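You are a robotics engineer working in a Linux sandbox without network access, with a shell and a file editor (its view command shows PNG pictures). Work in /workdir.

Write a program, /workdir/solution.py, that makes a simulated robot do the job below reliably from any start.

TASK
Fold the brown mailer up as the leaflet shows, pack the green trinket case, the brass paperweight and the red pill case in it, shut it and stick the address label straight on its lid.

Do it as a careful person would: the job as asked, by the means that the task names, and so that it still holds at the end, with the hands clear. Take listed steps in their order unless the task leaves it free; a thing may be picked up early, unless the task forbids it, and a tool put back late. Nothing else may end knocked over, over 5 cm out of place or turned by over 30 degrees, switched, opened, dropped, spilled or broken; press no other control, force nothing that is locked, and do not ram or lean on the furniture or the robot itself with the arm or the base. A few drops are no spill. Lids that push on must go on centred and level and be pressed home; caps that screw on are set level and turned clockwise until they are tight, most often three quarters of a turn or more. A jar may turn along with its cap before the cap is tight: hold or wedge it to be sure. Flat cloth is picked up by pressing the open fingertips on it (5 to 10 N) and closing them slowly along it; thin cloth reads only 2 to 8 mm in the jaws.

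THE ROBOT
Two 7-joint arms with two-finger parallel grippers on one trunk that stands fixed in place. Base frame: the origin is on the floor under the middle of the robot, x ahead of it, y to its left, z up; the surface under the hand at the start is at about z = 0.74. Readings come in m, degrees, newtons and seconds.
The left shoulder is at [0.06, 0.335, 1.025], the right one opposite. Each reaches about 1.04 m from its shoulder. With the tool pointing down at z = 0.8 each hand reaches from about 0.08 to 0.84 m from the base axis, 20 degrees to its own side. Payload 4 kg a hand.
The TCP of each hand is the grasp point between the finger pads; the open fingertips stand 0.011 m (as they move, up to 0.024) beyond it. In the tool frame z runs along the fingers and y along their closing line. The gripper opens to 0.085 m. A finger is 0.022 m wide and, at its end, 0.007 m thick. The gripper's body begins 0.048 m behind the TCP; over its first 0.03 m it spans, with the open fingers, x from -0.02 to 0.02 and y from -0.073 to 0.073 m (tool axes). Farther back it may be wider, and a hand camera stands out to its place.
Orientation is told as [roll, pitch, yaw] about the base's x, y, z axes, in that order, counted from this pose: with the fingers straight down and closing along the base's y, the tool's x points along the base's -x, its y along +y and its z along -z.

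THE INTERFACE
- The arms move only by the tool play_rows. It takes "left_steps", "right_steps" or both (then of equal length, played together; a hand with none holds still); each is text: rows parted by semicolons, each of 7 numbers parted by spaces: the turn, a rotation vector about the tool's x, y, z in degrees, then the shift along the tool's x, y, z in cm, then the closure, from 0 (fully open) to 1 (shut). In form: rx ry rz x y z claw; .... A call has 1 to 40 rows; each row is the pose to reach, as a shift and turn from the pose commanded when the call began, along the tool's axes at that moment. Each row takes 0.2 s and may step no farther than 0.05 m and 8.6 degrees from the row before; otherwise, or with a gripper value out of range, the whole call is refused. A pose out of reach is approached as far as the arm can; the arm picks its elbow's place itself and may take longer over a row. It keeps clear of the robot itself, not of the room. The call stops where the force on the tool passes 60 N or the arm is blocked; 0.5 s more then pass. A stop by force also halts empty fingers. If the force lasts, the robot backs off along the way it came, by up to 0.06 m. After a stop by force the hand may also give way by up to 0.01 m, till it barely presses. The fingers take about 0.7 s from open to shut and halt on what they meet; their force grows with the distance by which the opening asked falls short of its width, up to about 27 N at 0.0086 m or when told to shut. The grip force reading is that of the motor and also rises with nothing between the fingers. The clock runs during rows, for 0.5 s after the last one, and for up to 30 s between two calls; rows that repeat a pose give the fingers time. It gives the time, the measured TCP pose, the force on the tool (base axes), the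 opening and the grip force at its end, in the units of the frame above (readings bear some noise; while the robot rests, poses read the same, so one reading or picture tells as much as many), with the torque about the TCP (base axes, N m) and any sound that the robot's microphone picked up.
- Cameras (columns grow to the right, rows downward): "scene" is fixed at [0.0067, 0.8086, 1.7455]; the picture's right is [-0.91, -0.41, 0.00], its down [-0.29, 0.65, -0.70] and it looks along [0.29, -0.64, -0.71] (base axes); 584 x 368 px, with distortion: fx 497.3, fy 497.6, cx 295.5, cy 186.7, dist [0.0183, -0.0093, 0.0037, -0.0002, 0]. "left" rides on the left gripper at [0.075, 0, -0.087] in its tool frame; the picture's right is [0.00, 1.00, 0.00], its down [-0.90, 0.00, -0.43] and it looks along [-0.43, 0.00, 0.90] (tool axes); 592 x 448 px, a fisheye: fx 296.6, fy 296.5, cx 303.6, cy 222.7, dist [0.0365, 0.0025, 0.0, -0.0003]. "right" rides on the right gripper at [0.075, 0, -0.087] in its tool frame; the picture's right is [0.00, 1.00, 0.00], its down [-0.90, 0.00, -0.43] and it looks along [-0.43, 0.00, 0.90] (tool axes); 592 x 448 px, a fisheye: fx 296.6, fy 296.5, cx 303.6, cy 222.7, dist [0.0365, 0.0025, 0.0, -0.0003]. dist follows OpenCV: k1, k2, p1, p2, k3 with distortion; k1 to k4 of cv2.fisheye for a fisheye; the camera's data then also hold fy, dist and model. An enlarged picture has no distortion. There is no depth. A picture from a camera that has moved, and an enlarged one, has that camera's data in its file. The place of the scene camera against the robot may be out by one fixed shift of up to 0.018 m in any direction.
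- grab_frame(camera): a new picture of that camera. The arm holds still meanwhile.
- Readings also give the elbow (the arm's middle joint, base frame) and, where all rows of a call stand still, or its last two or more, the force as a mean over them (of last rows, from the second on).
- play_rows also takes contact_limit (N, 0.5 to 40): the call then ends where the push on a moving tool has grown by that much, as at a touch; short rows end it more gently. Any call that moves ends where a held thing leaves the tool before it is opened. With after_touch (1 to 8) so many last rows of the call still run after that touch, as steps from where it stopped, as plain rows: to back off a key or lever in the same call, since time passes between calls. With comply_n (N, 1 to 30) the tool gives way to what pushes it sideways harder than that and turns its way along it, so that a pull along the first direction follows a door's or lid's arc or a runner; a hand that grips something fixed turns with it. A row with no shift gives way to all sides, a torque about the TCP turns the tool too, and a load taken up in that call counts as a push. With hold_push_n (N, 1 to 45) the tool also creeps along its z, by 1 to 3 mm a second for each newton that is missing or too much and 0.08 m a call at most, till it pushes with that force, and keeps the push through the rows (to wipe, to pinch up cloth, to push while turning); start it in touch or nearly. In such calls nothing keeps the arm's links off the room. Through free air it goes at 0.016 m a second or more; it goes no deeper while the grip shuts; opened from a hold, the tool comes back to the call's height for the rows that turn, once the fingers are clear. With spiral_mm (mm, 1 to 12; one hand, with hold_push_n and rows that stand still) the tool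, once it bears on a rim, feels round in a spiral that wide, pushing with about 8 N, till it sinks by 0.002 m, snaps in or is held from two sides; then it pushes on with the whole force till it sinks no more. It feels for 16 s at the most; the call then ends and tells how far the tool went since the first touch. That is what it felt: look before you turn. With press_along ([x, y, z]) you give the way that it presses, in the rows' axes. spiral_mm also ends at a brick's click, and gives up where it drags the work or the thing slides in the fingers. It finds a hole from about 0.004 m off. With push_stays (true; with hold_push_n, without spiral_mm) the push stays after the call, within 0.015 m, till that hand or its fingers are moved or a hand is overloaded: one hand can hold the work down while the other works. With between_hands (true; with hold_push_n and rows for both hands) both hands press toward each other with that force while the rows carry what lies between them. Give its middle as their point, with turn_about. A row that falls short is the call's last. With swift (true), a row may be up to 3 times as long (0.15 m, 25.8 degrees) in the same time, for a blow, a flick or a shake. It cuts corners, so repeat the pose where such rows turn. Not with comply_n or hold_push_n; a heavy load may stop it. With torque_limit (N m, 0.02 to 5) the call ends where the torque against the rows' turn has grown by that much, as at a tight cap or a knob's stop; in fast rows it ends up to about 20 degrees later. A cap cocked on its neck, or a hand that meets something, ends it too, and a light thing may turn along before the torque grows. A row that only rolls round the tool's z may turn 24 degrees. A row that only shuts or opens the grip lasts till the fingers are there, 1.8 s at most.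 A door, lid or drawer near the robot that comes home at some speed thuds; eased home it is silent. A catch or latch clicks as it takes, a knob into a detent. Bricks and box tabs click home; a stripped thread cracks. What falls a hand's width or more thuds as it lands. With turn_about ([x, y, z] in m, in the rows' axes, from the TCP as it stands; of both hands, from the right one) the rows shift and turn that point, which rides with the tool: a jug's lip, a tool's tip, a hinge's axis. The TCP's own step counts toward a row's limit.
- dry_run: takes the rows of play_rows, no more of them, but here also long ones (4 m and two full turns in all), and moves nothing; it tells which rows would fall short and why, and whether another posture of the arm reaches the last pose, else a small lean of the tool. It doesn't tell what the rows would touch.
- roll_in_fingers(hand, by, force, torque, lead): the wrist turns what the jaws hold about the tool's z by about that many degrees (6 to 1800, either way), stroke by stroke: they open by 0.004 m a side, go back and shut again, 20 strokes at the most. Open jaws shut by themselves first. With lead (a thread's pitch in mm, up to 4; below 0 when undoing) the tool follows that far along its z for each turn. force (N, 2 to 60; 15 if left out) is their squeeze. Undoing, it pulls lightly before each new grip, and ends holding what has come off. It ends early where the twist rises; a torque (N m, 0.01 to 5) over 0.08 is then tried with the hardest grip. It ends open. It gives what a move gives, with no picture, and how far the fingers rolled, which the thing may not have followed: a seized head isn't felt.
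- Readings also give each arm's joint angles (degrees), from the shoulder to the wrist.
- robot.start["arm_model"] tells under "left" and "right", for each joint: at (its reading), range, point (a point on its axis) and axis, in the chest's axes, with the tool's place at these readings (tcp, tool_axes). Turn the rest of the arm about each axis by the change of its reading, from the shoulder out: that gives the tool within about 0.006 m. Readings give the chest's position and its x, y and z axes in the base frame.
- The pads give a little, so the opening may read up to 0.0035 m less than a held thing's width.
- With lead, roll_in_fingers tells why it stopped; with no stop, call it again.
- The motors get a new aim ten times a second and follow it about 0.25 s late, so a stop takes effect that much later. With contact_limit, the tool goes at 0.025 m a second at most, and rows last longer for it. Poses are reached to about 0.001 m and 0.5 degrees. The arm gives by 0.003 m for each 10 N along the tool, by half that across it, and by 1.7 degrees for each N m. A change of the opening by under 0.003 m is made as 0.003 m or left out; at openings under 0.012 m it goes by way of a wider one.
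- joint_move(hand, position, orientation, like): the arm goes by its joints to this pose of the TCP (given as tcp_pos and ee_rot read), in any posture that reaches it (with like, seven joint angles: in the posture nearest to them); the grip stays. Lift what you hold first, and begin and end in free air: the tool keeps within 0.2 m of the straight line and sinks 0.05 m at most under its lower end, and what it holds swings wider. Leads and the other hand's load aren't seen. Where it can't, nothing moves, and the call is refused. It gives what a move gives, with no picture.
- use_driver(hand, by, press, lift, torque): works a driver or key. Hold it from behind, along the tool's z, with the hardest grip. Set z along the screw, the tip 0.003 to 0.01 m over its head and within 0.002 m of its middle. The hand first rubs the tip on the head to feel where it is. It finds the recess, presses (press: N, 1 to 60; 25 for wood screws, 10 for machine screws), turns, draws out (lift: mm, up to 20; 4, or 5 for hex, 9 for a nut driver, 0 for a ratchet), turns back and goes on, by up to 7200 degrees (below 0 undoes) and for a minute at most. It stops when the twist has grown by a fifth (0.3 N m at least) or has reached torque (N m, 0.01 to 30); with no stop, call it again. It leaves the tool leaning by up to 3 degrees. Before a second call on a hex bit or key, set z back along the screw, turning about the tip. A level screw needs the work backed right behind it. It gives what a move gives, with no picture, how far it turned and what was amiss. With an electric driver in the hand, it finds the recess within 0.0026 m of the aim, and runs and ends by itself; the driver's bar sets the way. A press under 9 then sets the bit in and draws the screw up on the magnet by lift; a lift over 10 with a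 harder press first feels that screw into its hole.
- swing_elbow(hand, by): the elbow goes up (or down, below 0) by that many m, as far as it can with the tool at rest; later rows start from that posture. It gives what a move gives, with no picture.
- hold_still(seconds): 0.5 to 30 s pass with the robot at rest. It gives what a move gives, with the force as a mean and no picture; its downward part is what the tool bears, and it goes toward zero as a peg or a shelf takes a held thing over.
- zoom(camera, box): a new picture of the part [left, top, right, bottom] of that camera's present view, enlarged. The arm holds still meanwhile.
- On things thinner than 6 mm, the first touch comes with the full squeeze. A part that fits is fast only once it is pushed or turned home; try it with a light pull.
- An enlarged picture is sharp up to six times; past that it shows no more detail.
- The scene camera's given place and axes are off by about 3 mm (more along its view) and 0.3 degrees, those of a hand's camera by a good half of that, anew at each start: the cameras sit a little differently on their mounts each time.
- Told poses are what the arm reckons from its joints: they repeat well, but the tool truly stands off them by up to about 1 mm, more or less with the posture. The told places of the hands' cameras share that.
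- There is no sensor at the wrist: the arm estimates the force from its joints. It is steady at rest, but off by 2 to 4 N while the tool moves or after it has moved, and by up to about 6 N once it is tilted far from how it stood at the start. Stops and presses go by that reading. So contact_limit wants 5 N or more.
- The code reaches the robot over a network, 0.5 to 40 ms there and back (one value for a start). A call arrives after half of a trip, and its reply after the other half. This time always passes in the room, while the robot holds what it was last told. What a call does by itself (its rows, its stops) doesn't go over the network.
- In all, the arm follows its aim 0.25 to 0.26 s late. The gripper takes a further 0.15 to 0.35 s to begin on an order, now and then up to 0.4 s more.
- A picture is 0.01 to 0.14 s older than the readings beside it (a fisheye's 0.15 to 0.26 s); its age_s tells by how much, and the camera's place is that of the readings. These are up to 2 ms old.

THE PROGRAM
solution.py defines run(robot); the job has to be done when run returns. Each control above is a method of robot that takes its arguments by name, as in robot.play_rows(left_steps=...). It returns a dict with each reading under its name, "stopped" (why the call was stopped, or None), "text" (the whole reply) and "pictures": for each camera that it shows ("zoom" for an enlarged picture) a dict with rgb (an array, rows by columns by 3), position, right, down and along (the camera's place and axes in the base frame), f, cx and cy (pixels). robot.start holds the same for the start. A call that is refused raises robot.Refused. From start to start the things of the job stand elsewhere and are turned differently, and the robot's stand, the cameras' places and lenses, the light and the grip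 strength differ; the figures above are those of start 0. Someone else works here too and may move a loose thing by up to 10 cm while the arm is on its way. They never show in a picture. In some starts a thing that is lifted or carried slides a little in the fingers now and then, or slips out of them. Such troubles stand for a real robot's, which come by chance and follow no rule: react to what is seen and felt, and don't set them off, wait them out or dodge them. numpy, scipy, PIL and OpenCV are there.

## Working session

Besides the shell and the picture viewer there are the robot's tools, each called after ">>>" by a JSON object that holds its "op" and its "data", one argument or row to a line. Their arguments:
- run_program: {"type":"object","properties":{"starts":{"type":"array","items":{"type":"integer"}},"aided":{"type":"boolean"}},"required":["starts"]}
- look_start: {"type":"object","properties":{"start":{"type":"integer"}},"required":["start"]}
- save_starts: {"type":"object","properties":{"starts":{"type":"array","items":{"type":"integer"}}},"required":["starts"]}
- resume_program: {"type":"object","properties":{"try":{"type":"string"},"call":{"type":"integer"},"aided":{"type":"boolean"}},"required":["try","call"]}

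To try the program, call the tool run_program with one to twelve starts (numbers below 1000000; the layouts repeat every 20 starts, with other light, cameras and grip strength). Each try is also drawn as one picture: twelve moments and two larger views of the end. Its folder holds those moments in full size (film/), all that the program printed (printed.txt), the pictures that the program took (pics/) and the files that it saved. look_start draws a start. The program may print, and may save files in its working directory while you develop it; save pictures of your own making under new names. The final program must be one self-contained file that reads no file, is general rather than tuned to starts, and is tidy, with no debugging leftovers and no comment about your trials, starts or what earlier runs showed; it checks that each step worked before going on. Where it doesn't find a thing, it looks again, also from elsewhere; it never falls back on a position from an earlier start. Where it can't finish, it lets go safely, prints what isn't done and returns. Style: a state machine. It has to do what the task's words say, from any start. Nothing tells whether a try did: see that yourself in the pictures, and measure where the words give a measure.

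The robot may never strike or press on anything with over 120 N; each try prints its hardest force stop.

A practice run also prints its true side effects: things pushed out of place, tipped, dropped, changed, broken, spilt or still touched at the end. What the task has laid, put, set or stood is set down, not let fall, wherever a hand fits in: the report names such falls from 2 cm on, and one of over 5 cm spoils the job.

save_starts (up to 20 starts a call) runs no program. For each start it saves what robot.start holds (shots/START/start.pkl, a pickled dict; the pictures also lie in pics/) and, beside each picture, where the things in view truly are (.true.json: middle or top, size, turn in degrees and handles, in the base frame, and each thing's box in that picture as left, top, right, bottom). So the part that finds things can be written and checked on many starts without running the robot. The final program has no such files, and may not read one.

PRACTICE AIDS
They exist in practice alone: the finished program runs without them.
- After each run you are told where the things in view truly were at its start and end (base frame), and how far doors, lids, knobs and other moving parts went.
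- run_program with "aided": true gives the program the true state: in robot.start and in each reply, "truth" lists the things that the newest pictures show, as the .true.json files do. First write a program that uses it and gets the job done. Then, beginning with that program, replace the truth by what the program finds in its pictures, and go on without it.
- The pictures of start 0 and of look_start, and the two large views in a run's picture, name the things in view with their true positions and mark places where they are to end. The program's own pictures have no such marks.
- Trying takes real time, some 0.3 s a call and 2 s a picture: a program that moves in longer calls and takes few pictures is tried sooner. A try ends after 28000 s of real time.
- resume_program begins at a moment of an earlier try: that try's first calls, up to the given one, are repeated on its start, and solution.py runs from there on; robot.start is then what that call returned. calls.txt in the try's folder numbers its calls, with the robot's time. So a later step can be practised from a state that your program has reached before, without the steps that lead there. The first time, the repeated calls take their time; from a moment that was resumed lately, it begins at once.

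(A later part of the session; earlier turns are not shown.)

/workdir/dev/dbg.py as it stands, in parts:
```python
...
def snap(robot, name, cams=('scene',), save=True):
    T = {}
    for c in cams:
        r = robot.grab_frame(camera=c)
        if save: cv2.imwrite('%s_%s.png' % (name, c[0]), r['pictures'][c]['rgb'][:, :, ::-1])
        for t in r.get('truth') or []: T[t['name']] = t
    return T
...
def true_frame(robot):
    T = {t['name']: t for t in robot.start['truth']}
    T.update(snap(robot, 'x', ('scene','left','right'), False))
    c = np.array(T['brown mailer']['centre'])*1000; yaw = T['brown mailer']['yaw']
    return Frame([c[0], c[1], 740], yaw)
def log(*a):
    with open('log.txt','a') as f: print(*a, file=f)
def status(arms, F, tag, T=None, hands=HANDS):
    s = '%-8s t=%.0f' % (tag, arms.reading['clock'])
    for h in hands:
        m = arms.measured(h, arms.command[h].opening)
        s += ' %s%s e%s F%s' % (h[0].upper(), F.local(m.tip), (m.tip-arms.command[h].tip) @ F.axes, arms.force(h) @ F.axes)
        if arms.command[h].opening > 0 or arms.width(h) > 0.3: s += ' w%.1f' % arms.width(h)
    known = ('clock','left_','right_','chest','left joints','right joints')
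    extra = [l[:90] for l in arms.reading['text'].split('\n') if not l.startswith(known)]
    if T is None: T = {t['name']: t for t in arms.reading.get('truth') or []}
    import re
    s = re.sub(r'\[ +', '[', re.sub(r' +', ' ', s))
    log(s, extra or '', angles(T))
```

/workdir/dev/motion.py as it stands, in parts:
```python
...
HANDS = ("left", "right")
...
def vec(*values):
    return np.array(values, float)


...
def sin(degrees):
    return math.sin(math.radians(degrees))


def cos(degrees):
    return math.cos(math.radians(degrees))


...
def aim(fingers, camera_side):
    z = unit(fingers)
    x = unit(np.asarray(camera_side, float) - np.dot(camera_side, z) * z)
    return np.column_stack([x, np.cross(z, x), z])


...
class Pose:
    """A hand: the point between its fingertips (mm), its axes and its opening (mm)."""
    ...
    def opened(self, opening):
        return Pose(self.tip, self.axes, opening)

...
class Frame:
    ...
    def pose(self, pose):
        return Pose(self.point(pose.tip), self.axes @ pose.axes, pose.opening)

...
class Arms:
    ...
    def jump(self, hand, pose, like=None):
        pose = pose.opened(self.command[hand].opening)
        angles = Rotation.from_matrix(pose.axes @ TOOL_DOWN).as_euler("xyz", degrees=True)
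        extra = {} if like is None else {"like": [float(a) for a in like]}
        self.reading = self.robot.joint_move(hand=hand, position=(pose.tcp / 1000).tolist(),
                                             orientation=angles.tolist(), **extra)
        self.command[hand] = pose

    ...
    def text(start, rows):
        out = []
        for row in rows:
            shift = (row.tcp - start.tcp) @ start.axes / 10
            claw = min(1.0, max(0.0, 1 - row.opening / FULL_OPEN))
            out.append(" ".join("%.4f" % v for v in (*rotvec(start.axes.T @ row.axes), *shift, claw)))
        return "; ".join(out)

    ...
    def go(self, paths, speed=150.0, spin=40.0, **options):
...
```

```bash
cd /workdir; cat runs/005*/log.txt
```

```text
dn t=4 L[-20.1 -0.2 3.7] e[-0.1 -0.2 3.7] F[-1.1 -1.2 8.4] R[239.7 0.2 -0.2] e[-0.3 0.2 0.6] F[-0. -0.8 2.1]   |482,16,741 y-90 t0
u234 t=6 R[233.9 -1.2 -0.4] e[-0.1 -1.2 0.4] F[0.8 -1.4 4.7]   |482,16,741 y-90 t0
u232 t=6 R[232. -0.2 -0.1] e[-0. -0.2 0.7] F[-0. -0.2 2.1]   |482,16,741 y-90 t0
u231 t=7 R[232.1 -0.2 -0.1] e[1.1 -0.2 0.7] F[0.6 -0.3 3.8]   |482,16,741 y-90 t0
u230 t=8 R[230.3 -0.5 -0.3] e[0.3 -0.5 0.5] F[-0.2 -0.3 2.1]   |482,16,741 y-90 t0
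u229 t=8 R[230.1 -0. -0.3] e[1.1 -0. 0.5] F[0.9 -1. 4.5]   |482,16,741 y-90 t0
u229z2 t=9 R[229.7 -0.4 2. ] e[0.7 -0.4 -0. ] F[1.1 0.2 2.1]  rO=1 |482,16,741 y-90 t0
u228z5 t=10 R[229.7 -0.4 4.8] e[1.2 -0.4 -0.2] F[1.9 -0.1 1.8]  rO=2 rT=1 rI=1 |482,16,741 y-90 t0
u228z10 t=10 R[229.1 -0.4 9.9] e[1.1 -0.4 -0.1] F[2.5 1. 1.5]  rO=3 rT=2 rI=2 |482,16,741 y-90 t0
u225z16 t=11 R[228. -0.4 15.4] e[3. -0.4 -0.6] F[4.3 1. 0.7]  rO=3 rT=5 rI=4 |482,16,741 y-90 t0
u222z20 t=12 R[225.3 -0.2 19.9] e[3.3 -0.2 -0.1] F[4.7 0.5 2.2]  rO=3 rT=7 rI=6 |482,18,741 y-90 t0
u215z22 t=12 R[218.9 -0.3 22.8] e[3.9 -0.3 0.8] F[5.3 0.3 2.4]  rT=11 rI=11 |483,22,741 y-90 t0
u200z22 t=13 R[204. 0.1 22.9] e[4. 0.1 0.9] F[6.8 -0.2 1.6]  rT=11 rI=11 |484,37,741 y-91 t0
u180z30 t=14 R[180.2 0.1 30.2] e[0.2 0.1 0.2] F[-1.4 1.4 -0.1]  rO=1 rT=-1 rI=-1 |485,48,741 y-91 t0
u160z35 t=16 R[159.7 -0.1 35.2] e[-0.3 -0.1 0.2] F[-3. 2.1 -0.5]  rO=1 rT=-1 rI=-1 |485,48,741 y-91 t0
u140z40 t=17 R[139.9 0.1 40.5] e[-0.1 0.1 0.5] F[-2. 0.9 0.9]  rO=1 rT=-1 rI=-1 |485,48,741 y-91 t0
u120z40 t=18 R[120.3 0.3 40. ] e[0.3 0.3 -0. ] F[-4. 2. -0.5]  rO=1 rT=-1 rI=-1 |485,48,741 y-91 t0
u111z40 t=19 R[111.3 -0.3 40.2] e[0.3 -0.3 0.2] F[-3.1 1. 0.3]  rO=1 rT=-1 rI=-1 |485,48,741 y-91 t0
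u150z40 t=20 R[150.1 -0.3 39.7] e[0.1 -0.3 -0.3] F[-3.6 1.4 1.5]  rO=1 rT=-1 rI=-1 |485,48,741 y-91 t0
u100z40 t=22 R[100.3 -0.8 40. ] e[0.3 -0.8 -0. ] F[-1.6 0.9 0.5]  rO=1 rT=-1 rI=-1 |485,48,741 y-91 t0
u150z40 t=24 R[149.8 -0.8 40.1] e[-0.2 -0.8 0.1] F[-0.9 0.6 1.4]  rO=1 rT=-1 rI=-1 |485,48,741 y-91 t0
u80z30 t=26 R[80.6 0.2 29.8] e[0.6 0.2 -0.2] F[-1.2 2.8 1.1]  rO=1 rT=-1 rI=-1 |485,48,741 y-91 t0
u150z30 t=29 R[150.5 -0.5 30.3] e[0.5 -0.5 0.3] F[-2.3 -0.2 -0.4]  rO=1 rT=-1 rI=-1 |485,48,741 y-91 t0
wait t=39 R[150.2 -0.4 30.3] e[0.2 -0.4 0.3] F[-2.3 -0.3 -0.4]  rO=1 rT=-1 rI=-1 |485,48,741 y-91 t0
under t=46 R[50.2 -133.6 7.8] e[0. 0. 0.] F[-0. -0.5 3.4] ['stops so far: 1, the hardest at 67 N', 'stopped in row 31 (right hand): the force on the tool passed its limit at 67 N (the readin'] rO=1 rT=-1 |485,48,741 y-91 t0
f30 t=48 R[49.2 -95.8 8.6] e[-0.8 -0.4 0. ] F[0.1 -2.6 8.1] ['stops so far: 1, the hardest at 67 N'] rI=-1 |492,50,742 y-89 t0
f45 t=49 R[49.1 -90.4 16.7] e[-0.9 1.5 -1.7] F[-0.8 1.9 1.2] ['stops so far: 1, the hardest at 67 N']  |492,50,741 y-89 t0
rel t=50 R[49.4 -92.7 9.6] e[-0.6 3.3 4.4] F[1.1 2. 13.7] ['stops so far: 1, the hardest at 67 N']  |492,50,742 y-89 t0
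f70 t=51 R[49.8 -79.4 30.6] e[-0.2 1.4 -1. ] F[-1.4 2.1 1.3] ['stops so far: 1, the hardest at 67 N']  |492,50,741 y-89 t0
rel t=52 R[50. -91.2 9.6] e[-0. 4.8 4.5] F[2.4 3.8 14.2] ['stops so far: 1, the hardest at 67 N']  |492,50,742 y-89 t0
f90 t=54 R[49.4 -67.1 36.9] e[-0.6 1.4 -1.1] F[-1.9 1.5 2.8] ['stops so far: 1, the hardest at 67 N']  |492,50,741 y-89 t0
rel t=56 R[49.3 -93. 9.9] e[-0.7 2.4 1.3] F[-0.3 4.8 6.4] ['stops so far: 1, the hardest at 67 N']  |492,50,742 y-89 t0
f110 t=58 R[49.1 -53.4 38.7] e[-0.9 1.4 -1.1] F[-0.6 1.2 1.3] ['stops so far: 1, the hardest at 67 N']  |492,50,741 y-89 t0
rel t=59 R[49.2 -89.5 20.2] e[-0.8 0.6 -1.2] F[-2. 2.1 1.6] ['stops so far: 1, the hardest at 67 N']  |492,50,741 y-89 t0
f130 t=61 R[49.2 -40. 35.9] e[-0.8 1.3 -0.9] F[-0.7 0.6 0.4] ['stops so far: 1, the hardest at 67 N']  |492,50,741 y-89 t0
rel t=62 R[49.8 -79.8 30.4] e[-0.2 1. -1.2] F[-3. 1.2 0.8] ['stops so far: 1, the hardest at 67 N']  |492,50,741 y-89 t0
f150 t=65 R[49. -27.9 28.9] e[-1. 1.7 -0.5] F[-1.5 0.9 0.8] ['stops so far: 1, the hardest at 67 N']  |492,50,741 y-89 t0
rel t=66 R[49.2 -67.1 37. ] e[-0.8 1.4 -1. ] F[-1.4 1.8 2.5] ['stops so far: 1, the hardest at 67 N']  |492,50,741 y-89 t0
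wait t=76 R[49.3 -67.1 37. ] e[-0.7 1.4 -1. ] F[-1.6 2. 2.7] ['stops so far: 1, the hardest at 67 N']  |492,50,741 y-89 t0
```

View /workdir/runs/005_start15/film.png

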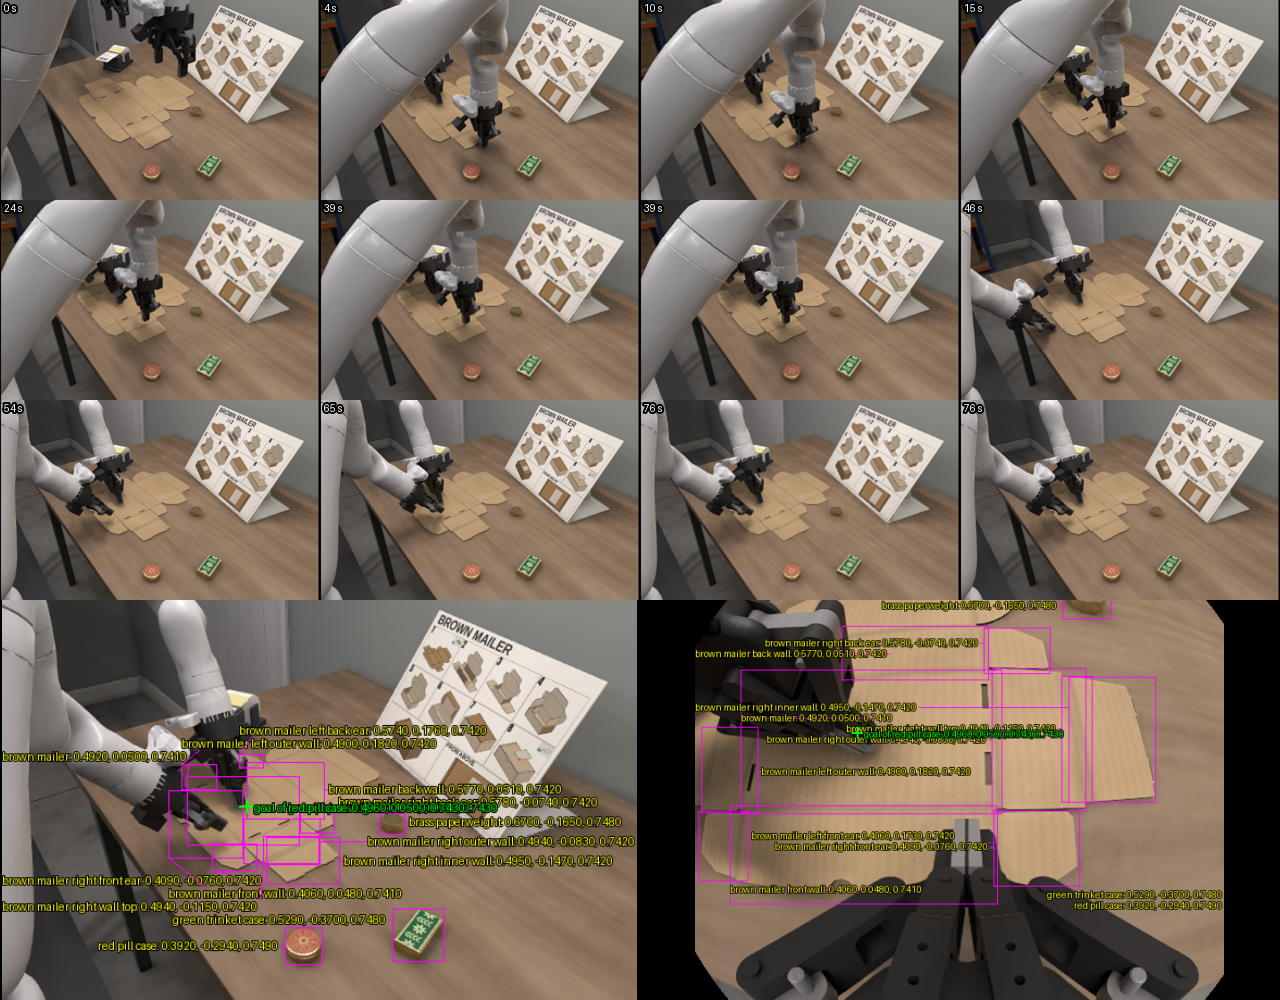

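```bash
cd /workdir
cat > dev/e1.py <<'EOF'

def run(robot):
    A = Arms(robot); F = true_frame(robot); P = lambda *a: F.pose(Pose(*a))
    def st(tag, pic=False, hands=('right',)):
        if pic: snap(robot, tag, ('scene',))
        status(A, F, tag, None, hands)
    def finger(hinge, out, r, z, lean):
        # leading lower edge of the finger at distance r (outward) and height z from the hinge
        zax = -Z*cos(lean) - out*sin(lean); n = -out*cos(lean) + Z*sin(lean)
        ax = aim(zax, -Y*0 + (out if out[1] <= 0 else -out))
        return P(hinge + out*r + Z*z - n*11, ax, 0)
    exp = {482:'front', 406:'side', 388:'back'}[round(F.origin[0])]
    hold = aim(vec(sin(35),0,-cos(35)), -X)
    hp = {'front':(-50,10,0), 'side':(20,0,0), 'back':(-40,-25,0)}[exp]
    hinge, out, L = {'front':(vec(45,-56.5,0), -Y, 58), 'side':(vec(103,0,0), X, 121), 'back':(vec(30,56.5,0), Y, 219.5)}[exp]
    f = lambda r, z, lean: finger(hinge, out, r, z, lean)
    pol = lambda r, a, lean: f(r*cos(a), r*sin(a), lean)
    A.go({'left': P(vec(*hp)+Z*100, hold, 0), 'right': f(L+6, 100, 0)}, speed=200)
    A.go({'left': P(vec(*hp)+Z*12, hold, 0), 'right': f(L+6, 5, 0)}, speed=200)
    A.go({'left': P(vec(*hp)+Z*0.5, hold, 0), 'right': [f(L+6, -0.8, 0), f(L-2.5, -0.8, 0)]}, speed=25); st('dn', True, HANDS)
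    if exp == 'front':
        A.go({'right': [pol(L-2.5, a, a) for a in (4,8,12,16,20)]}, speed=30); st('l20')
        A.go({'right': [pol(L-2.5, a, a) for a in (25,30,35)]}, speed=30); st('l35')
        A.go({'right': [pol(38, 30, 35)]}, speed=40); st('plunge')
        for a in (60,90,120,150):
            A.go({'right': [pol(38, b, 35+max(0,b-90)*0.2) if b < 55 else pol(45, b, 35) for b in range(30, a+1, 15)]}, speed=80); st('f%d'%a, a in (120,))
            A.go({'right': [pol(45, b, 35) for b in range(a, 29, -30)]+[pol(38,22,35)]}, speed=100); st('rel')
        A.reading = robot.hold_still(seconds=5); st('wait', True)
    if exp == 'side':
        A.go({'right': [pol(L-2.5-a*0.12, a, 1.5*a) for a in (2,4,6,8,10)]}, speed=30); st('l10')
        A.go({'right': [pol(L-2.5-a*0.14, a, 1.5*a) for a in (13,16,20,24)]}, speed=40); st('l24')
        A.go({'right': [pol(L-30, 17, 40)]}, speed=40); st('plunge', True)
        A.go({'right': [pol(60, 20, 45), pol(45, 30, 45)]}, speed=80); st('in')
        for a in (60,90,120):
            A.go({'right': [pol(45, b, 45) for b in range(30, a+1, 15)]}, speed=80); st('f%d'%a, a in (90,))
            A.go({'right': [pol(45, b, 45) for b in range(a, 29, -30)]+[pol(45,22,45)]}, speed=100); st('rel')
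        st('wait', True)
    if exp == 'back':
        A.go({'right': [pol(L-2.5-a*0.25, a, 2.5*a) for a in (1,2,4,6)]}, speed=30); st('l6')
        A.go({'right': [pol(L-2.5-a*0.3, a, 2*a) for a in (8,10,12,14)]}, speed=40); st('l14')
        A.go({'right': [pol(L-25, 10, 28)]}, speed=40); st('plunge', True)
        A.go({'right': [pol(L-45, 20, 25), pol(L-65, 35, 20)]}, speed=80); st('in', True)
        A.go({'right': [pol(L-45, 20, 25), pol(L-25, 10, 25)]}, speed=80); st('out', True)
EOF
cat dev/motion.py dev/dbg.py dev/e1.py > solution.py
```

```text
(no output)
```

>>> {"op": "run_program", "data": {
  "starts": [15,1,6],
  "aided": true
}}

```text
start 15: the program ran to its end; ended at 31 s after 21 calls; force stops 0; side effects: none; picture: runs/006_start15/film.png
truly, at the start (base frame, m): brown mailer middle [0.482, 0.016, 0.741], turned -90.0 degrees; green trinket case middle [0.529, -0.37, 0.748], turned -72.0 degrees; brown mailer inside top [0.486, 0.016, 0.743], turned -90.0 degrees; brass paperweight middle [0.67, -0.165, 0.748], turned -21.0 degrees; red pill case middle [0.392, -0.294, 0.749], turned -93.0 degrees; address label middle [0.564, 0.278, 0.815], turned -63.0 degrees; brown mailer right inner wall middle [0.481, -0.18, 0.741], turned to 0.0 degrees (shut 90.0, open 0.0); brown mailer left back ear middle [0.566, 0.141, 0.741], turned to 0.0 degrees (shut 90.0, open 0.0); brown mailer right wall top middle [0.481, -0.149, 0.741], turned to 0.0 degrees (shut 90.0, open 0.0); brown mailer left outer wall middle [0.482, 0.149, 0.741], turned to -0.0 degrees (shut 90.0, open 0.0); brown mailer left wall top middle [0.482, 0.181, 0.741], turned to 0.0 degrees (shut 90.0, open 0.0); brown mailer back wall middle [0.567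, 0.016, 0.741], turned to -0.0 degrees (shut 90.0, open 0.0); brown mailer right outer wall middle [0.481, -0.116, 0.741], turned to -0.0 degrees (shut 90.0, open 0.0); brown mailer left inner wall middle [0.483, 0.213, 0.741], turned to 0.0 degrees (shut 90.0, open 0.0); brown mailer left lid wing middle [0.652, 0.129, 0.741], turned to 0.0 degrees (shut 90.0, open 0.0); brown mailer right back ear middle [0.565, -0.109, 0.741], turned to 0.0 degrees (shut 90.0, open 0.0)
truly, at the end (base frame, m): brown mailer middle [0.482, 0.016, 0.741], turned -90.0 degrees; green trinket case middle [0.529, -0.37, 0.748], turned -72.0 degrees; brown mailer inside top [0.486, 0.016, 0.743], turned -90.0 degrees; brass paperweight middle [0.67, -0.165, 0.748], turned -21.0 degrees; red pill case middle [0.392, -0.294, 0.749], turned -93.0 degrees; address label middle [0.564, 0.278, 0.815], turned -63.0 degrees; brown mailer right front ear middle [0.397, -0.108, 0.741], turned to -0.0 degrees (shut 90.0, open 0.0); brown mailer front wall middle [0.396, 0.017, 0.741], turned to 0.0 degrees (shut 90.0, open 0.0); brown mailer left outer wall middle [0.482, 0.149, 0.741], turned to -0.0 degrees (shut 90.0, open 0.0); brown mailer left back ear middle [0.566, 0.141, 0.741], turned to 0.0 degrees (shut 90.0, open 0.0); brown mailer left wall top middle [0.482, 0.181, 0.741], turned to 0.0 degrees (shut 90.0, open 0.0); brown mailer back wall middle [0.567, 0.016, 0.741], turned to -0.0 degrees (shut 90.0, open 0.0); brown mailer left front ear middle [0.398, 0.141, 0.741], turned to -0.0 degrees (shut 90.0, open 0.0); brown mailer right outer wall middle [0.481, -0.116, 0.741], turned to -0.0 degrees (shut 90.0, open 0.0); brown mailer left inner wall middle [0.483, 0.213, 0.741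], turned to 0.0 degrees (shut 90.0, open 0.0); brown mailer right wall top middle [0.481, -0.149, 0.741], turned to 0.0 degrees (shut 90.0, open 0.0)
truly, parts that move: brown mailer right inner wall turns from 90 (shut) to 0 (open) degrees: 0 at the start, 0 to 0 on the way, 0 at the end; brown mailer left back ear turns from 90 (shut) to 0 (open) degrees: 0 at the start, 0 to 0 on the way, 0 at the end; brown mailer right wall top turns from 90 (shut) to 0 (open) degrees: 0 at the start, 0 to 0 on the way, 0 at the end; brown mailer left outer wall turns from 90 (shut) to 0 (open) degrees: -0 at the start, -0 to -0 on the way, -0 at the end; brown mailer left wall top turns from 90 (shut) to 0 (open) degrees: 0 at the start, 0 to 0 on the way, 0 at the end; brown mailer back wall turns from 90 (shut) to 0 (open) degrees: -0 at the start, -0 to -0 on the way, -0 at the end; brown mailer right outer wall turns from 90 (shut) to 0 (open) degrees: -0 at the start, -0 to -0 on the way, -0 at the end; brown mailer left inner wall turns from 90 (shut) to 0 (open) degrees: 0 at the start, 0 to 0 on the way, 0 at the end

start 1: the program ran to its end; ended at 20 s after 20 calls; force stops 0; side effects: order box is still touched; picture: runs/006_start1/film.png
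truly, at the start (base frame, m): brown mailer middle [0.406, -0.052, 0.741], turned -90.0 degrees; green trinket case middle [0.683, -0.174, 0.748], turned -156.0 degrees; brown mailer inside top [0.41, -0.052, 0.743], turned -90.0 degrees; brass paperweight middle [0.533, -0.248, 0.748], turned -153.0 degrees; red pill case middle [0.405, -0.363, 0.749], turned 32.0 degrees; address label middle [0.468, 0.31, 0.815], turned -89.0 degrees; label dispenser middle [0.543, 0.31, 0.782], turned -89.0 degrees; brown mailer left back ear middle [0.491, 0.073, 0.741], turned to 0.0 degrees (shut 90.0, open 0.0); brown mailer left inner wall middle [0.407, 0.145, 0.741], turned to 0.0 degrees (shut 90.0, open 0.0); brown mailer left lid wing middle [0.577, 0.06, 0.741], turned to 0.0 degrees (shut 90.0, open 0.0); brown mailer left wall top middle [0.407, 0.113, 0.741], turned to 0.0 degrees (shut 90.0, open 0.0); brown mailer right inner wall middle [0.404, -0.248, 0.741], turned to 0.0 degrees (shut 90.0, open 0.0); brown mailer right wall top middle [0.405, -0.216, 0.741], turned to 0.0 degrees (shut 90.0, open 0.0); brown mailer left outer wall middle [0.407, 0.081, 0.741], turned to -0.0 degrees (shut 90.0, open 0.0); brown mailer right back ear middle [0.489, -0.177, 0.741], turned to 0.0 degrees (shut 90.0, open 0.0); brown mailer right outer wall middle [0.405, -0.184, 0.741], turned to -0.0 degrees (shut 90.0, open 0.0)
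truly, at the end (base frame, m): brown mailer middle [0.406, -0.052, 0.741], turned -90.0 degrees; green trinket case middle [0.683, -0.174, 0.748], turned -156.0 degrees; brown mailer inside top [0.41, -0.052, 0.743], turned -90.0 degrees; brass paperweight middle [0.533, -0.248, 0.748], turned -153.0 degrees; red pill case middle [0.405, -0.363, 0.749], turned 32.0 degrees; address label middle [0.468, 0.31, 0.815], turned -89.0 degrees; brown mailer right inner wall middle [0.405, -0.249, 0.742], turned to 0.1 degrees (shut 90.0, open 0.0); brown mailer right wall top middle [0.405, -0.217, 0.742], turned to -0.1 degrees (shut 90.0, open 0.0); brown mailer back wall middle [0.492, -0.053, 0.741], turned to 0.0 degrees (shut 90.0, open 0.0); brown mailer front wall middle [0.321, -0.051, 0.741], turned to 0.0 degrees (shut 90.0, open 0.0); brown mailer right outer wall middle [0.405, -0.184, 0.741], turned to 0.0 degrees (shut 90.0, open 0.0); brown mailer right front ear middle [0.321, -0.176, 0.742], turned to 0.0 degrees (shut 90.0, open 0.0); brown mailer left outer wall middle [0.407, 0.081, 0.741], turned to 0.0 degrees (shut 90.0, open 0.0); brown mailer right back ear middle [0.489, -0.177, 0.741], turned to 0.0 degrees (shut 90.0, open 0.0); brown mailer left back ear middle [0.491, 0.072, 0.742], turned to 0.0 degrees (shut 90.0, open 0.0); brown mailer left front ear middle [0.323, 0.073, 0.742], turned to 0.0 degrees (shut 90.0, open 0.0)
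truly, parts that move: brown mailer left back ear turns from 90 (shut) to 0 (open) degrees: 0 at the start, 0 to 0 on the way, 0 at the end; brown mailer left inner wall turns from 90 (shut) to 0 (open) degrees: 0 at the start, 0 to 0 on the way, 0 at the end; brown mailer left lid wing turns from 90 (shut) to 0 (open) degrees: 0 at the start, 0 to 0 on the way, 0 at the end; brown mailer left wall top turns from 90 (shut) to 0 (open) degrees: 0 at the start, 0 to 0 on the way, 0 at the end; brown mailer right inner wall turns from 90 (shut) to 0 (open) degrees: 0 at the start, 0 to 0.1 on the way, 0.1 at the end; brown mailer right wall top turns from 90 (shut) to 0 (open) degrees: 0 at the start, -0.1 to 0 on the way, -0.1 at the end; brown mailer left outer wall turns from 90 (shut) to 0 (open) degrees: -0 at the start, -0 to -0 on the way, 0 at the end; brown mailer right back ear turns from 90 (shut) to 0 (open) degrees: 0 at the start, 0 to 0 on the way, 0 at the end

start 6: the program ran to its end; ended at 13 s after 15 calls; force stops 1, the hardest at 60 N; side effects: order box is still touched; picture: runs/006_start6/film.png
truly, at the start (base frame, m): brown mailer middle [0.388, 0.025, 0.741], turned -86.0 degrees; green trinket case middle [0.677, -0.188, 0.748], turned -4.0 degrees; brown mailer inside top [0.392, 0.025, 0.743], turned -86.0 degrees; brass paperweight middle [0.372, -0.3, 0.748], turned 105.0 degrees; red pill case middle [0.564, -0.233, 0.749], turned -105.0 degrees; address label middle [0.563, 0.235, 0.815], turned -112.0 degrees; label dispenser middle [0.632, 0.208, 0.782], turned -112.0 degrees; brown mailer left lid wing middle [0.55, 0.15, 0.741], turned to 0.0 degrees (shut 90.0, open 0.0); brown mailer left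 back ear middle [0.463, 0.156, 0.741], turned to 0.0 degrees (shut 90.0, open 0.0); brown mailer lid middle [0.557, 0.037, 0.741], turned to -0.0 degrees (shut 90.0, open 0.0); brown mailer back wall middle [0.473, 0.031, 0.741], turned to -0.0 degrees (shut 90.0, open 0.0); brown mailer left outer wall middle [0.378, 0.157, 0.741], turned to -0.0 degrees (shut 90.0, open 0.0); brown mailer left wall top middle [0.376, 0.189, 0.741], turned to 0.0 degrees (shut 90.0, open 0.0); brown mailer tuck flap middle [0.637, 0.043, 0.741], turned to -0.0 degrees (shut 90.0, open 0.0); brown mailer left inner wall middle [0.374, 0.221, 0.741], turned to 0.0 degrees (shut 90.0, open 0.0); brown mailer left front ear middle [0.295, 0.143, 0.741], turned to -0.0 degrees (shut 90.0, open 0.0)
truly, at the end (base frame, m): brown mailer middle [0.351, 0.025, 0.742], turned -89.0 degrees; green trinket case middle [0.677, -0.188, 0.748], turned -4.0 degrees; brown mailer inside top [0.355, 0.025, 0.743], turned -89.0 degrees; brass paperweight middle [0.372, -0.3, 0.748], turned 105.0 degrees; red pill case middle [0.564, -0.233, 0.749], turned -105.0 degrees; address label middle [0.563, 0.235, 0.815], turned -112.0 degrees; brown mailer tuck flap middle [0.601, 0.031, 0.743], turned to 0.1 degrees (shut 90.0, open 0.0); brown mailer left outer wall middle [0.348, 0.158, 0.742], turned to 0.2 degrees (shut 90.0, open 0.0); brown mailer back wall middle [0.437, 0.027, 0.742], turned to 0.0 degrees (shut 90.0, open 0.0); brown mailer front wall middle [0.266, 0.023, 0.742], turned to 0.4 degrees (shut 90.0, open 0.0); brown mailer left back ear middle [0.432, 0.152, 0.742], turned to 0.7 degrees (shut 90.0, open 0.0); brown mailer left wall top middle [0.347, 0.19, 0.742], turned to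 0.0 degrees (shut 90.0, open 0.0); brown mailer left front ear middle [0.264, 0.148, 0.742], turned to 0.0 degrees (shut 90.0, open 0.0); brown mailer lid middle [0.52, 0.029, 0.742], turned to 0.5 degrees (shut 90.0, open 0.0); brown mailer left inner wall middle [0.346, 0.222, 0.742], turned to 0.0 degrees (shut 90.0, open 0.0); brown mailer right lid wing middle [0.524, -0.084, 0.742], turned to -0.0 degrees (shut 90.0, open 0.0)
truly, parts that move: brown mailer left lid wing turns from 90 (shut) to 0 (open) degrees: 0 at the start, 0 to 0 on the way, 0 at the end; brown mailer left back ear turns from 90 (shut) to 0 (open) degrees: 0 at the start, 0 to 0.7 on the way, 0.7 at the end; brown mailer lid turns from 90 (shut) to 0 (open) degrees: -0 at the start, -0 to 3 on the way, 0.5 at the end; brown mailer back wall turns from 90 (shut) to 0 (open) degrees: -0 at the start, -0 to 2.1 on the way, 0 at the end; brown mailer left outer wall turns from 90 (shut) to 0 (open) degrees: -0 at the start, -0 to 0.3 on the way, 0.2 at the end; brown mailer left wall top turns from 90 (shut) to 0 (open) degrees: 0 at the start, 0 to 0 on the way, 0 at the end; brown mailer tuck flap turns from 90 (shut) to 0 (open) degrees: -0 at the start, -0 to 0.1 on the way, 0.1 at the end; brown mailer left inner wall turns from 90 (shut) to 0 (open) degrees: 0 at the start, 0 to 0 on the way, 0 at the end
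```

```bash
cd /workdir; for d in $(ls -d runs/* | tail -3); do echo $d; cat $d/log.txt; tail -3 $d/printed.txt; done
```

```text
runs/006_start1
dn t=6 L[20.3 0.2 9. ] e[0.3 0.2 8.5] F[-3.7 -1.8 15.5] R[231.2 1.1 32.5] e[-1.3 1.1 33.3] F[-0.5 0.3 1.6]   |406,-52,741 y-90 t0
l10 t=7 R[229.6 0. 36.8] e[0.5 0. 19.3] F[-0.8 -0.1 0.8] ['right hand out of reach, approached as far as the arm can: row 2 (row 2: joint 6, 7 at its']  |406,-52,741 y-90 t0
l24 t=8 R[227.7 -2.1 40.9] e[10.6 -2.1 0.5] F[-1.6 0. 1.3] ['right hand out of reach, approached as far as the arm can: row 2 (row 2: joint 6, 7 at its']  |406,-52,741 y-90 t0
plunge t=9 R[226.2 -3.4 34.9] e[27.8 -3.4 15.4] F[0.1 -0. 2.7] ['right hand out of reach, approached as far as the arm can: row 2 (row 2: joint 6, 7 at its']  |406,-52,741 y-90 t0
in t=10 R[217.8 -3.5 27.5] e[68. -3.5 12.8] F[0.9 -0.7 2.9] ['right hand out of reach, approached as far as the arm can: row 2 (row 2: joint 6, 7 at its']  |406,-52,741 y-90 t0
f60 t=11 R[195.1 -0.9 31.1] e[61.8 -0.9 -0.1] F[-0.2 -2.1 1.4]   |406,-52,741 y-90 t0
rel t=12 R[225.2 -6.1 25.5] e[72.7 -6.1 16.4] F[-2.1 -0.4 1.1]   |406,-52,741 y-90 t0
f90 t=14 R[173.7 1.4 22.6] e[62.9 1.4 -14.6] F[-0. -1.1 2.4]   |406,-52,741 y-90 t0
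rel t=16 R[222.8 -6. 24.9] e[70.3 -6. 15.8] F[-2.4 -0.9 1.8]   |406,-52,741 y-90 t0
f120 t=18 R[159.8 3.5 4.2] e[71.5 3.5 -27. ] F[-0.6 -0.5 1.6]   |406,-52,741 y-90 t0
rel t=20 R[223.5 -6.4 25.5] e[71. -6.4 16.4] F[-0.5 0.8 1.6]   |406,-52,741 y-90 t0
wait t=20 R[223.5 -6.4 25.5] e[71. -6.4 16.4] F[-0.5 0.8 1.6]   |406,-52,741 y-90 t0
runs/006_start15
dn t=7 L[-60.2 11.2 68.2] e[-10.2 1.2 67.7] F[0.9 -0.4 1.1] R[62.6 -112.4 44.4] e[17.6 10.6 45.2] F[-0.6 0.2 2.4]   |482,16,741 y-90 t0
l20 t=9 R[63.4 -107.1 60.4] e[18.4 11.9 45.2] F[-3.4 1.9 1.9]   |482,16,741 y-90 t0
l35 t=10 R[62.3 -99.7 70.7] e[17.3 11.3 45.2] F[-1.3 0.6 2.2]   |482,16,741 y-90 t0
plunge t=11 R[62.5 -87.4 58.1] e[17.5 11. 45.4] F[-1. 1.2 -0.1]   |482,16,741 y-90 t0
f60 t=12 R[62.6 -76.3 78.5] e[17.6 11.7 45.8] F[-1.1 -0.4 1. ]   |482,16,741 y-90 t0
rel t=14 R[62.9 -89.5 53.3] e[17.9 11.2 45.4] F[0.3 -0.7 1. ]   |482,16,741 y-90 t0
f90 t=15 R[63.4 -53.6 84.2] e[18.4 11.9 45.5] F[-1.9 1. -1.1]   |482,16,741 y-90 t0
rel t=17 R[62.3 -89.8 52.8] e[17.3 10.9 44.9] F[-1.6 0.7 1.7]   |482,16,741 y-90 t0
f120 t=19 R[62.8 -31.1 78.1] e[17.8 11.9 45.4] F[-1.6 0.6 2.8]   |482,16,741 y-90 t0
rel t=21 R[62.8 -90. 53.5] e[17.8 10.7 45.6] F[-2. 1.7 2.4]   |482,16,741 y-90 t0
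f150 t=23 R[62.7 -15.5 61.6] e[17.7 11. 45.4] F[-1. -0.1 1.6]   |482,16,741 y-90 t0
rel t=26 R[62.8 -89.7 53.4] e[17.8 11.1 45.5] F[-1.4 2.2 3. ]   |482,16,741 y-90 t0
wait t=31 R[62.9 -89.8 53.3] e[17.9 10.9 45.4] F[-1.6 2.3 3.2]   |482,16,741 y-90 t0
runs/006_start6
dn t=7 L[-39.5 -24.9 8.7] e[0.5 0.1 8.2] F[-3.7 -0.1 19.6] R[31.4 286.7 -0.5] e[1.4 2.2 0.3] F[-0.6 6. -0.6]   |388,25,741 y-86 t0
l6 t=9 R[33.3 284.8 7.7] e[3.3 3.3 -12. ] F[0.4 8.7 -0.5] ['right hand out of reach, approached as far as the arm can: row 4 (row 4: joint 4 at its en'] BW=1 LID=1 |387,25,741 y-86 t0
l14 t=10 R[35.2 283.1 15.9] e[5.2 10.4 -30.4] F[0.3 11.7 0. ] ['right hand out of reach, approached as far as the arm can: row 2 (row 2: joint 4 at its en'] BW=2 LID=3 |386,24,741 y-87 t0
plunge t=11 R[37.6 279.6 0.4] e[7.6 21.8 -28.2] F[0. 14.7 7.2]   |382,24,741 y-87 t0
in t=12 R[36.1 259.7 1.2] e[0. 0. 0.] F[0.6 1.8 -0.1] ['stops so far: 1, the hardest at 60 N', 'stopped in row 4 (left hand): the force on the tool passed its limit at 60 N (the readings'] lbe=1 |351,25,741 y-89 t0
out t=13 R[33.6 245.9 24.1] e[3.6 -12.1 -5. ] F[-1.9 1.5 -0.3] ['right hand out of reach, approached as far as the arm can: row 2 (row 2: joint 4 at its en', 'stops so far: 1, the hardest at 60 N'] lbe=1 |351,25,742 y-89 t0
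```

```bash
cd /workdir
cat >> dev/dbg.py <<'EOF'

class Spy:
    def __init__(self, robot):
        self._r = robot; self.start = robot.start; self.Refused = robot.Refused; self.n = 0
    def __getattr__(self, name):
        f = getattr(self._r, name)
        def call(**k):
            self.n += 1
            r = f(**k)
            known = ('clock','left_','right_','chest','left joints','right joints','stops so far','taken')
            extra = [l[:260] for l in r['text'].split('\n') if not l.startswith(known)]
            if extra and name not in ('zoom','dry_run'): log('   #%d %s' % (self.n, name), extra)
            return r
        return call
EOF
sed -i "s/    log(s, extra or '', angles(T))/    log('#%d'%getattr(arms.robot,'n',0), s, angles(T))/" dev/dbg.py
cat > dev/e1.py <<'EOF'

def run(robot):
    robot = Spy(robot)
    A = Arms(robot); F = true_frame(robot); P = lambda *a: F.pose(Pose(*a))
    def st(tag, pic=False, hands=('right',)):
        if pic: snap(robot, tag, ('scene',))
        status(A, F, tag, None, hands)
    def finger(hinge, out, r, z, lean, cam):
        zax = -Z*cos(lean) - out*sin(lean); n = -out*cos(lean) + Z*sin(lean)
        return P(hinge + out*r + Z*z - n*11, aim(zax, cam), 0)
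    exp = {482:'front', 406:'side', 388:'probe'}[round(F.origin[0])]
    if exp == 'probe':
        import re
        for ln, lc in (('cam-Y',-Y), ('cam-X',-X), ('cam+X',X)):
            A.jump('right', P((250,0,200), aim(-Z,-Y)))
            A.jump('left', P((-40,0,150), aim(-Z,lc))); A.go({'left': A.command['left'].opened(0), 'right': A.command['right'].opened(0)})
            for rn, ax in (('cam-Y',aim(-Z,-Y)), ('cam-X',aim(-Z,-X)), ('tilt30 cam-Y', aim(vec(-sin(30),0,-cos(30)),-Y)), ('tilt30 cam-X', aim(vec(-sin(30),0,-cos(30)),-X)), ('tilt60 cam-X', aim(vec(-sin(60),0,-cos(60)),-X)), ('tilt60 cam-Y', aim(vec(-sin(60),0,-cos(60)),-Y))):
                rows = [P((-40+d,0,150), ax, 0) for d in range(195,-1,-5)]
                r = robot.dry_run(right_steps=A.text(A.command['right'], rows))
                log(ln, rn, r['text'][:330])
        return
    hold = aim(vec(sin(40),-0.25,-cos(40)), -Y)
    hp = {'front':(-75,20,0), 'side':(0,0,0)}[exp]
    hinge, out, L, cam = {'front':(vec(65,-56.5,0), -Y, 58, -Y), 'side':(vec(103,0,0), X, 121, -X)}[exp]
    f = lambda r, z, lean: finger(hinge, out, r, z, lean, cam)
    pol = lambda r, a, lean: f(r*cos(a), r*sin(a), lean)
    A.go({'left': P(vec(*hp)+Z*100, hold, 0), 'right': f(L+6, 100, 0)}, speed=200); st('a', False, HANDS)
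    A.go({'left': P(vec(*hp)+Z*12, hold, 0), 'right': f(L+6, 5, 0)}, speed=200); st('b', False, HANDS)
    A.go({'left': P(vec(*hp)+Z*0.5, hold, 0), 'right': [f(L+6, -0.8, 0), f(L-2.5, -0.8, 0)]}, speed=25); st('dn', True, HANDS)
    if exp == 'front':
        A.go({'right': [pol(L-2.5, a, a) for a in (4,8,12,16,20)]}, speed=30); st('l20')
        A.go({'right': [pol(L-2.5, a, a) for a in (25,30,35)]}, speed=30); st('l35')
        A.go({'right': [pol(38, 30, 35)]}, speed=40); st('plunge')
        for a in (60,90,120,150):
            A.go({'right': [pol(38, b, 35) if b < 55 else pol(45, b, 35) for b in range(30, a+1, 15)]}, speed=80); st('f%d'%a, a in (120,))
            A.go({'right': [pol(45, b, 35) for b in range(a, 29, -30)]+[pol(38,22,35)]}, speed=100); st('rel')
        A.reading = robot.hold_still(seconds=5); st('wait', True)
    if exp == 'side':
        A.go({'right': [pol(L-2.5-a*0.12, a, 1.5*a) for a in (2,4,6,8,10)]}, speed=30); st('l10')
        A.go({'right': [pol(L-2.5-a*0.14, a, 1.5*a) for a in (13,16,20,24)]}, speed=40); st('l24')
        A.go({'right': [pol(L-30, 17, 40)]}, speed=40); st('plunge', True)
        A.go({'right': [pol(60, 20, 45), pol(45, 30, 45)]}, speed=80); st('in')
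        for a in (60,90,110):
            A.go({'right': [pol(45, b, 45) for b in list(range(30, a, 15))+[a]]}, speed=80); st('f%d'%a, a in (90,))
            A.go({'right': [pol(45, b, 45) for b in range(a, 29, -30)]+[pol(45,22,45)]}, speed=100); st('rel')
        st('wait', True)
EOF
cat dev/motion.py dev/dbg.py dev/e1.py > solution.py
```

```text
(no output)
```

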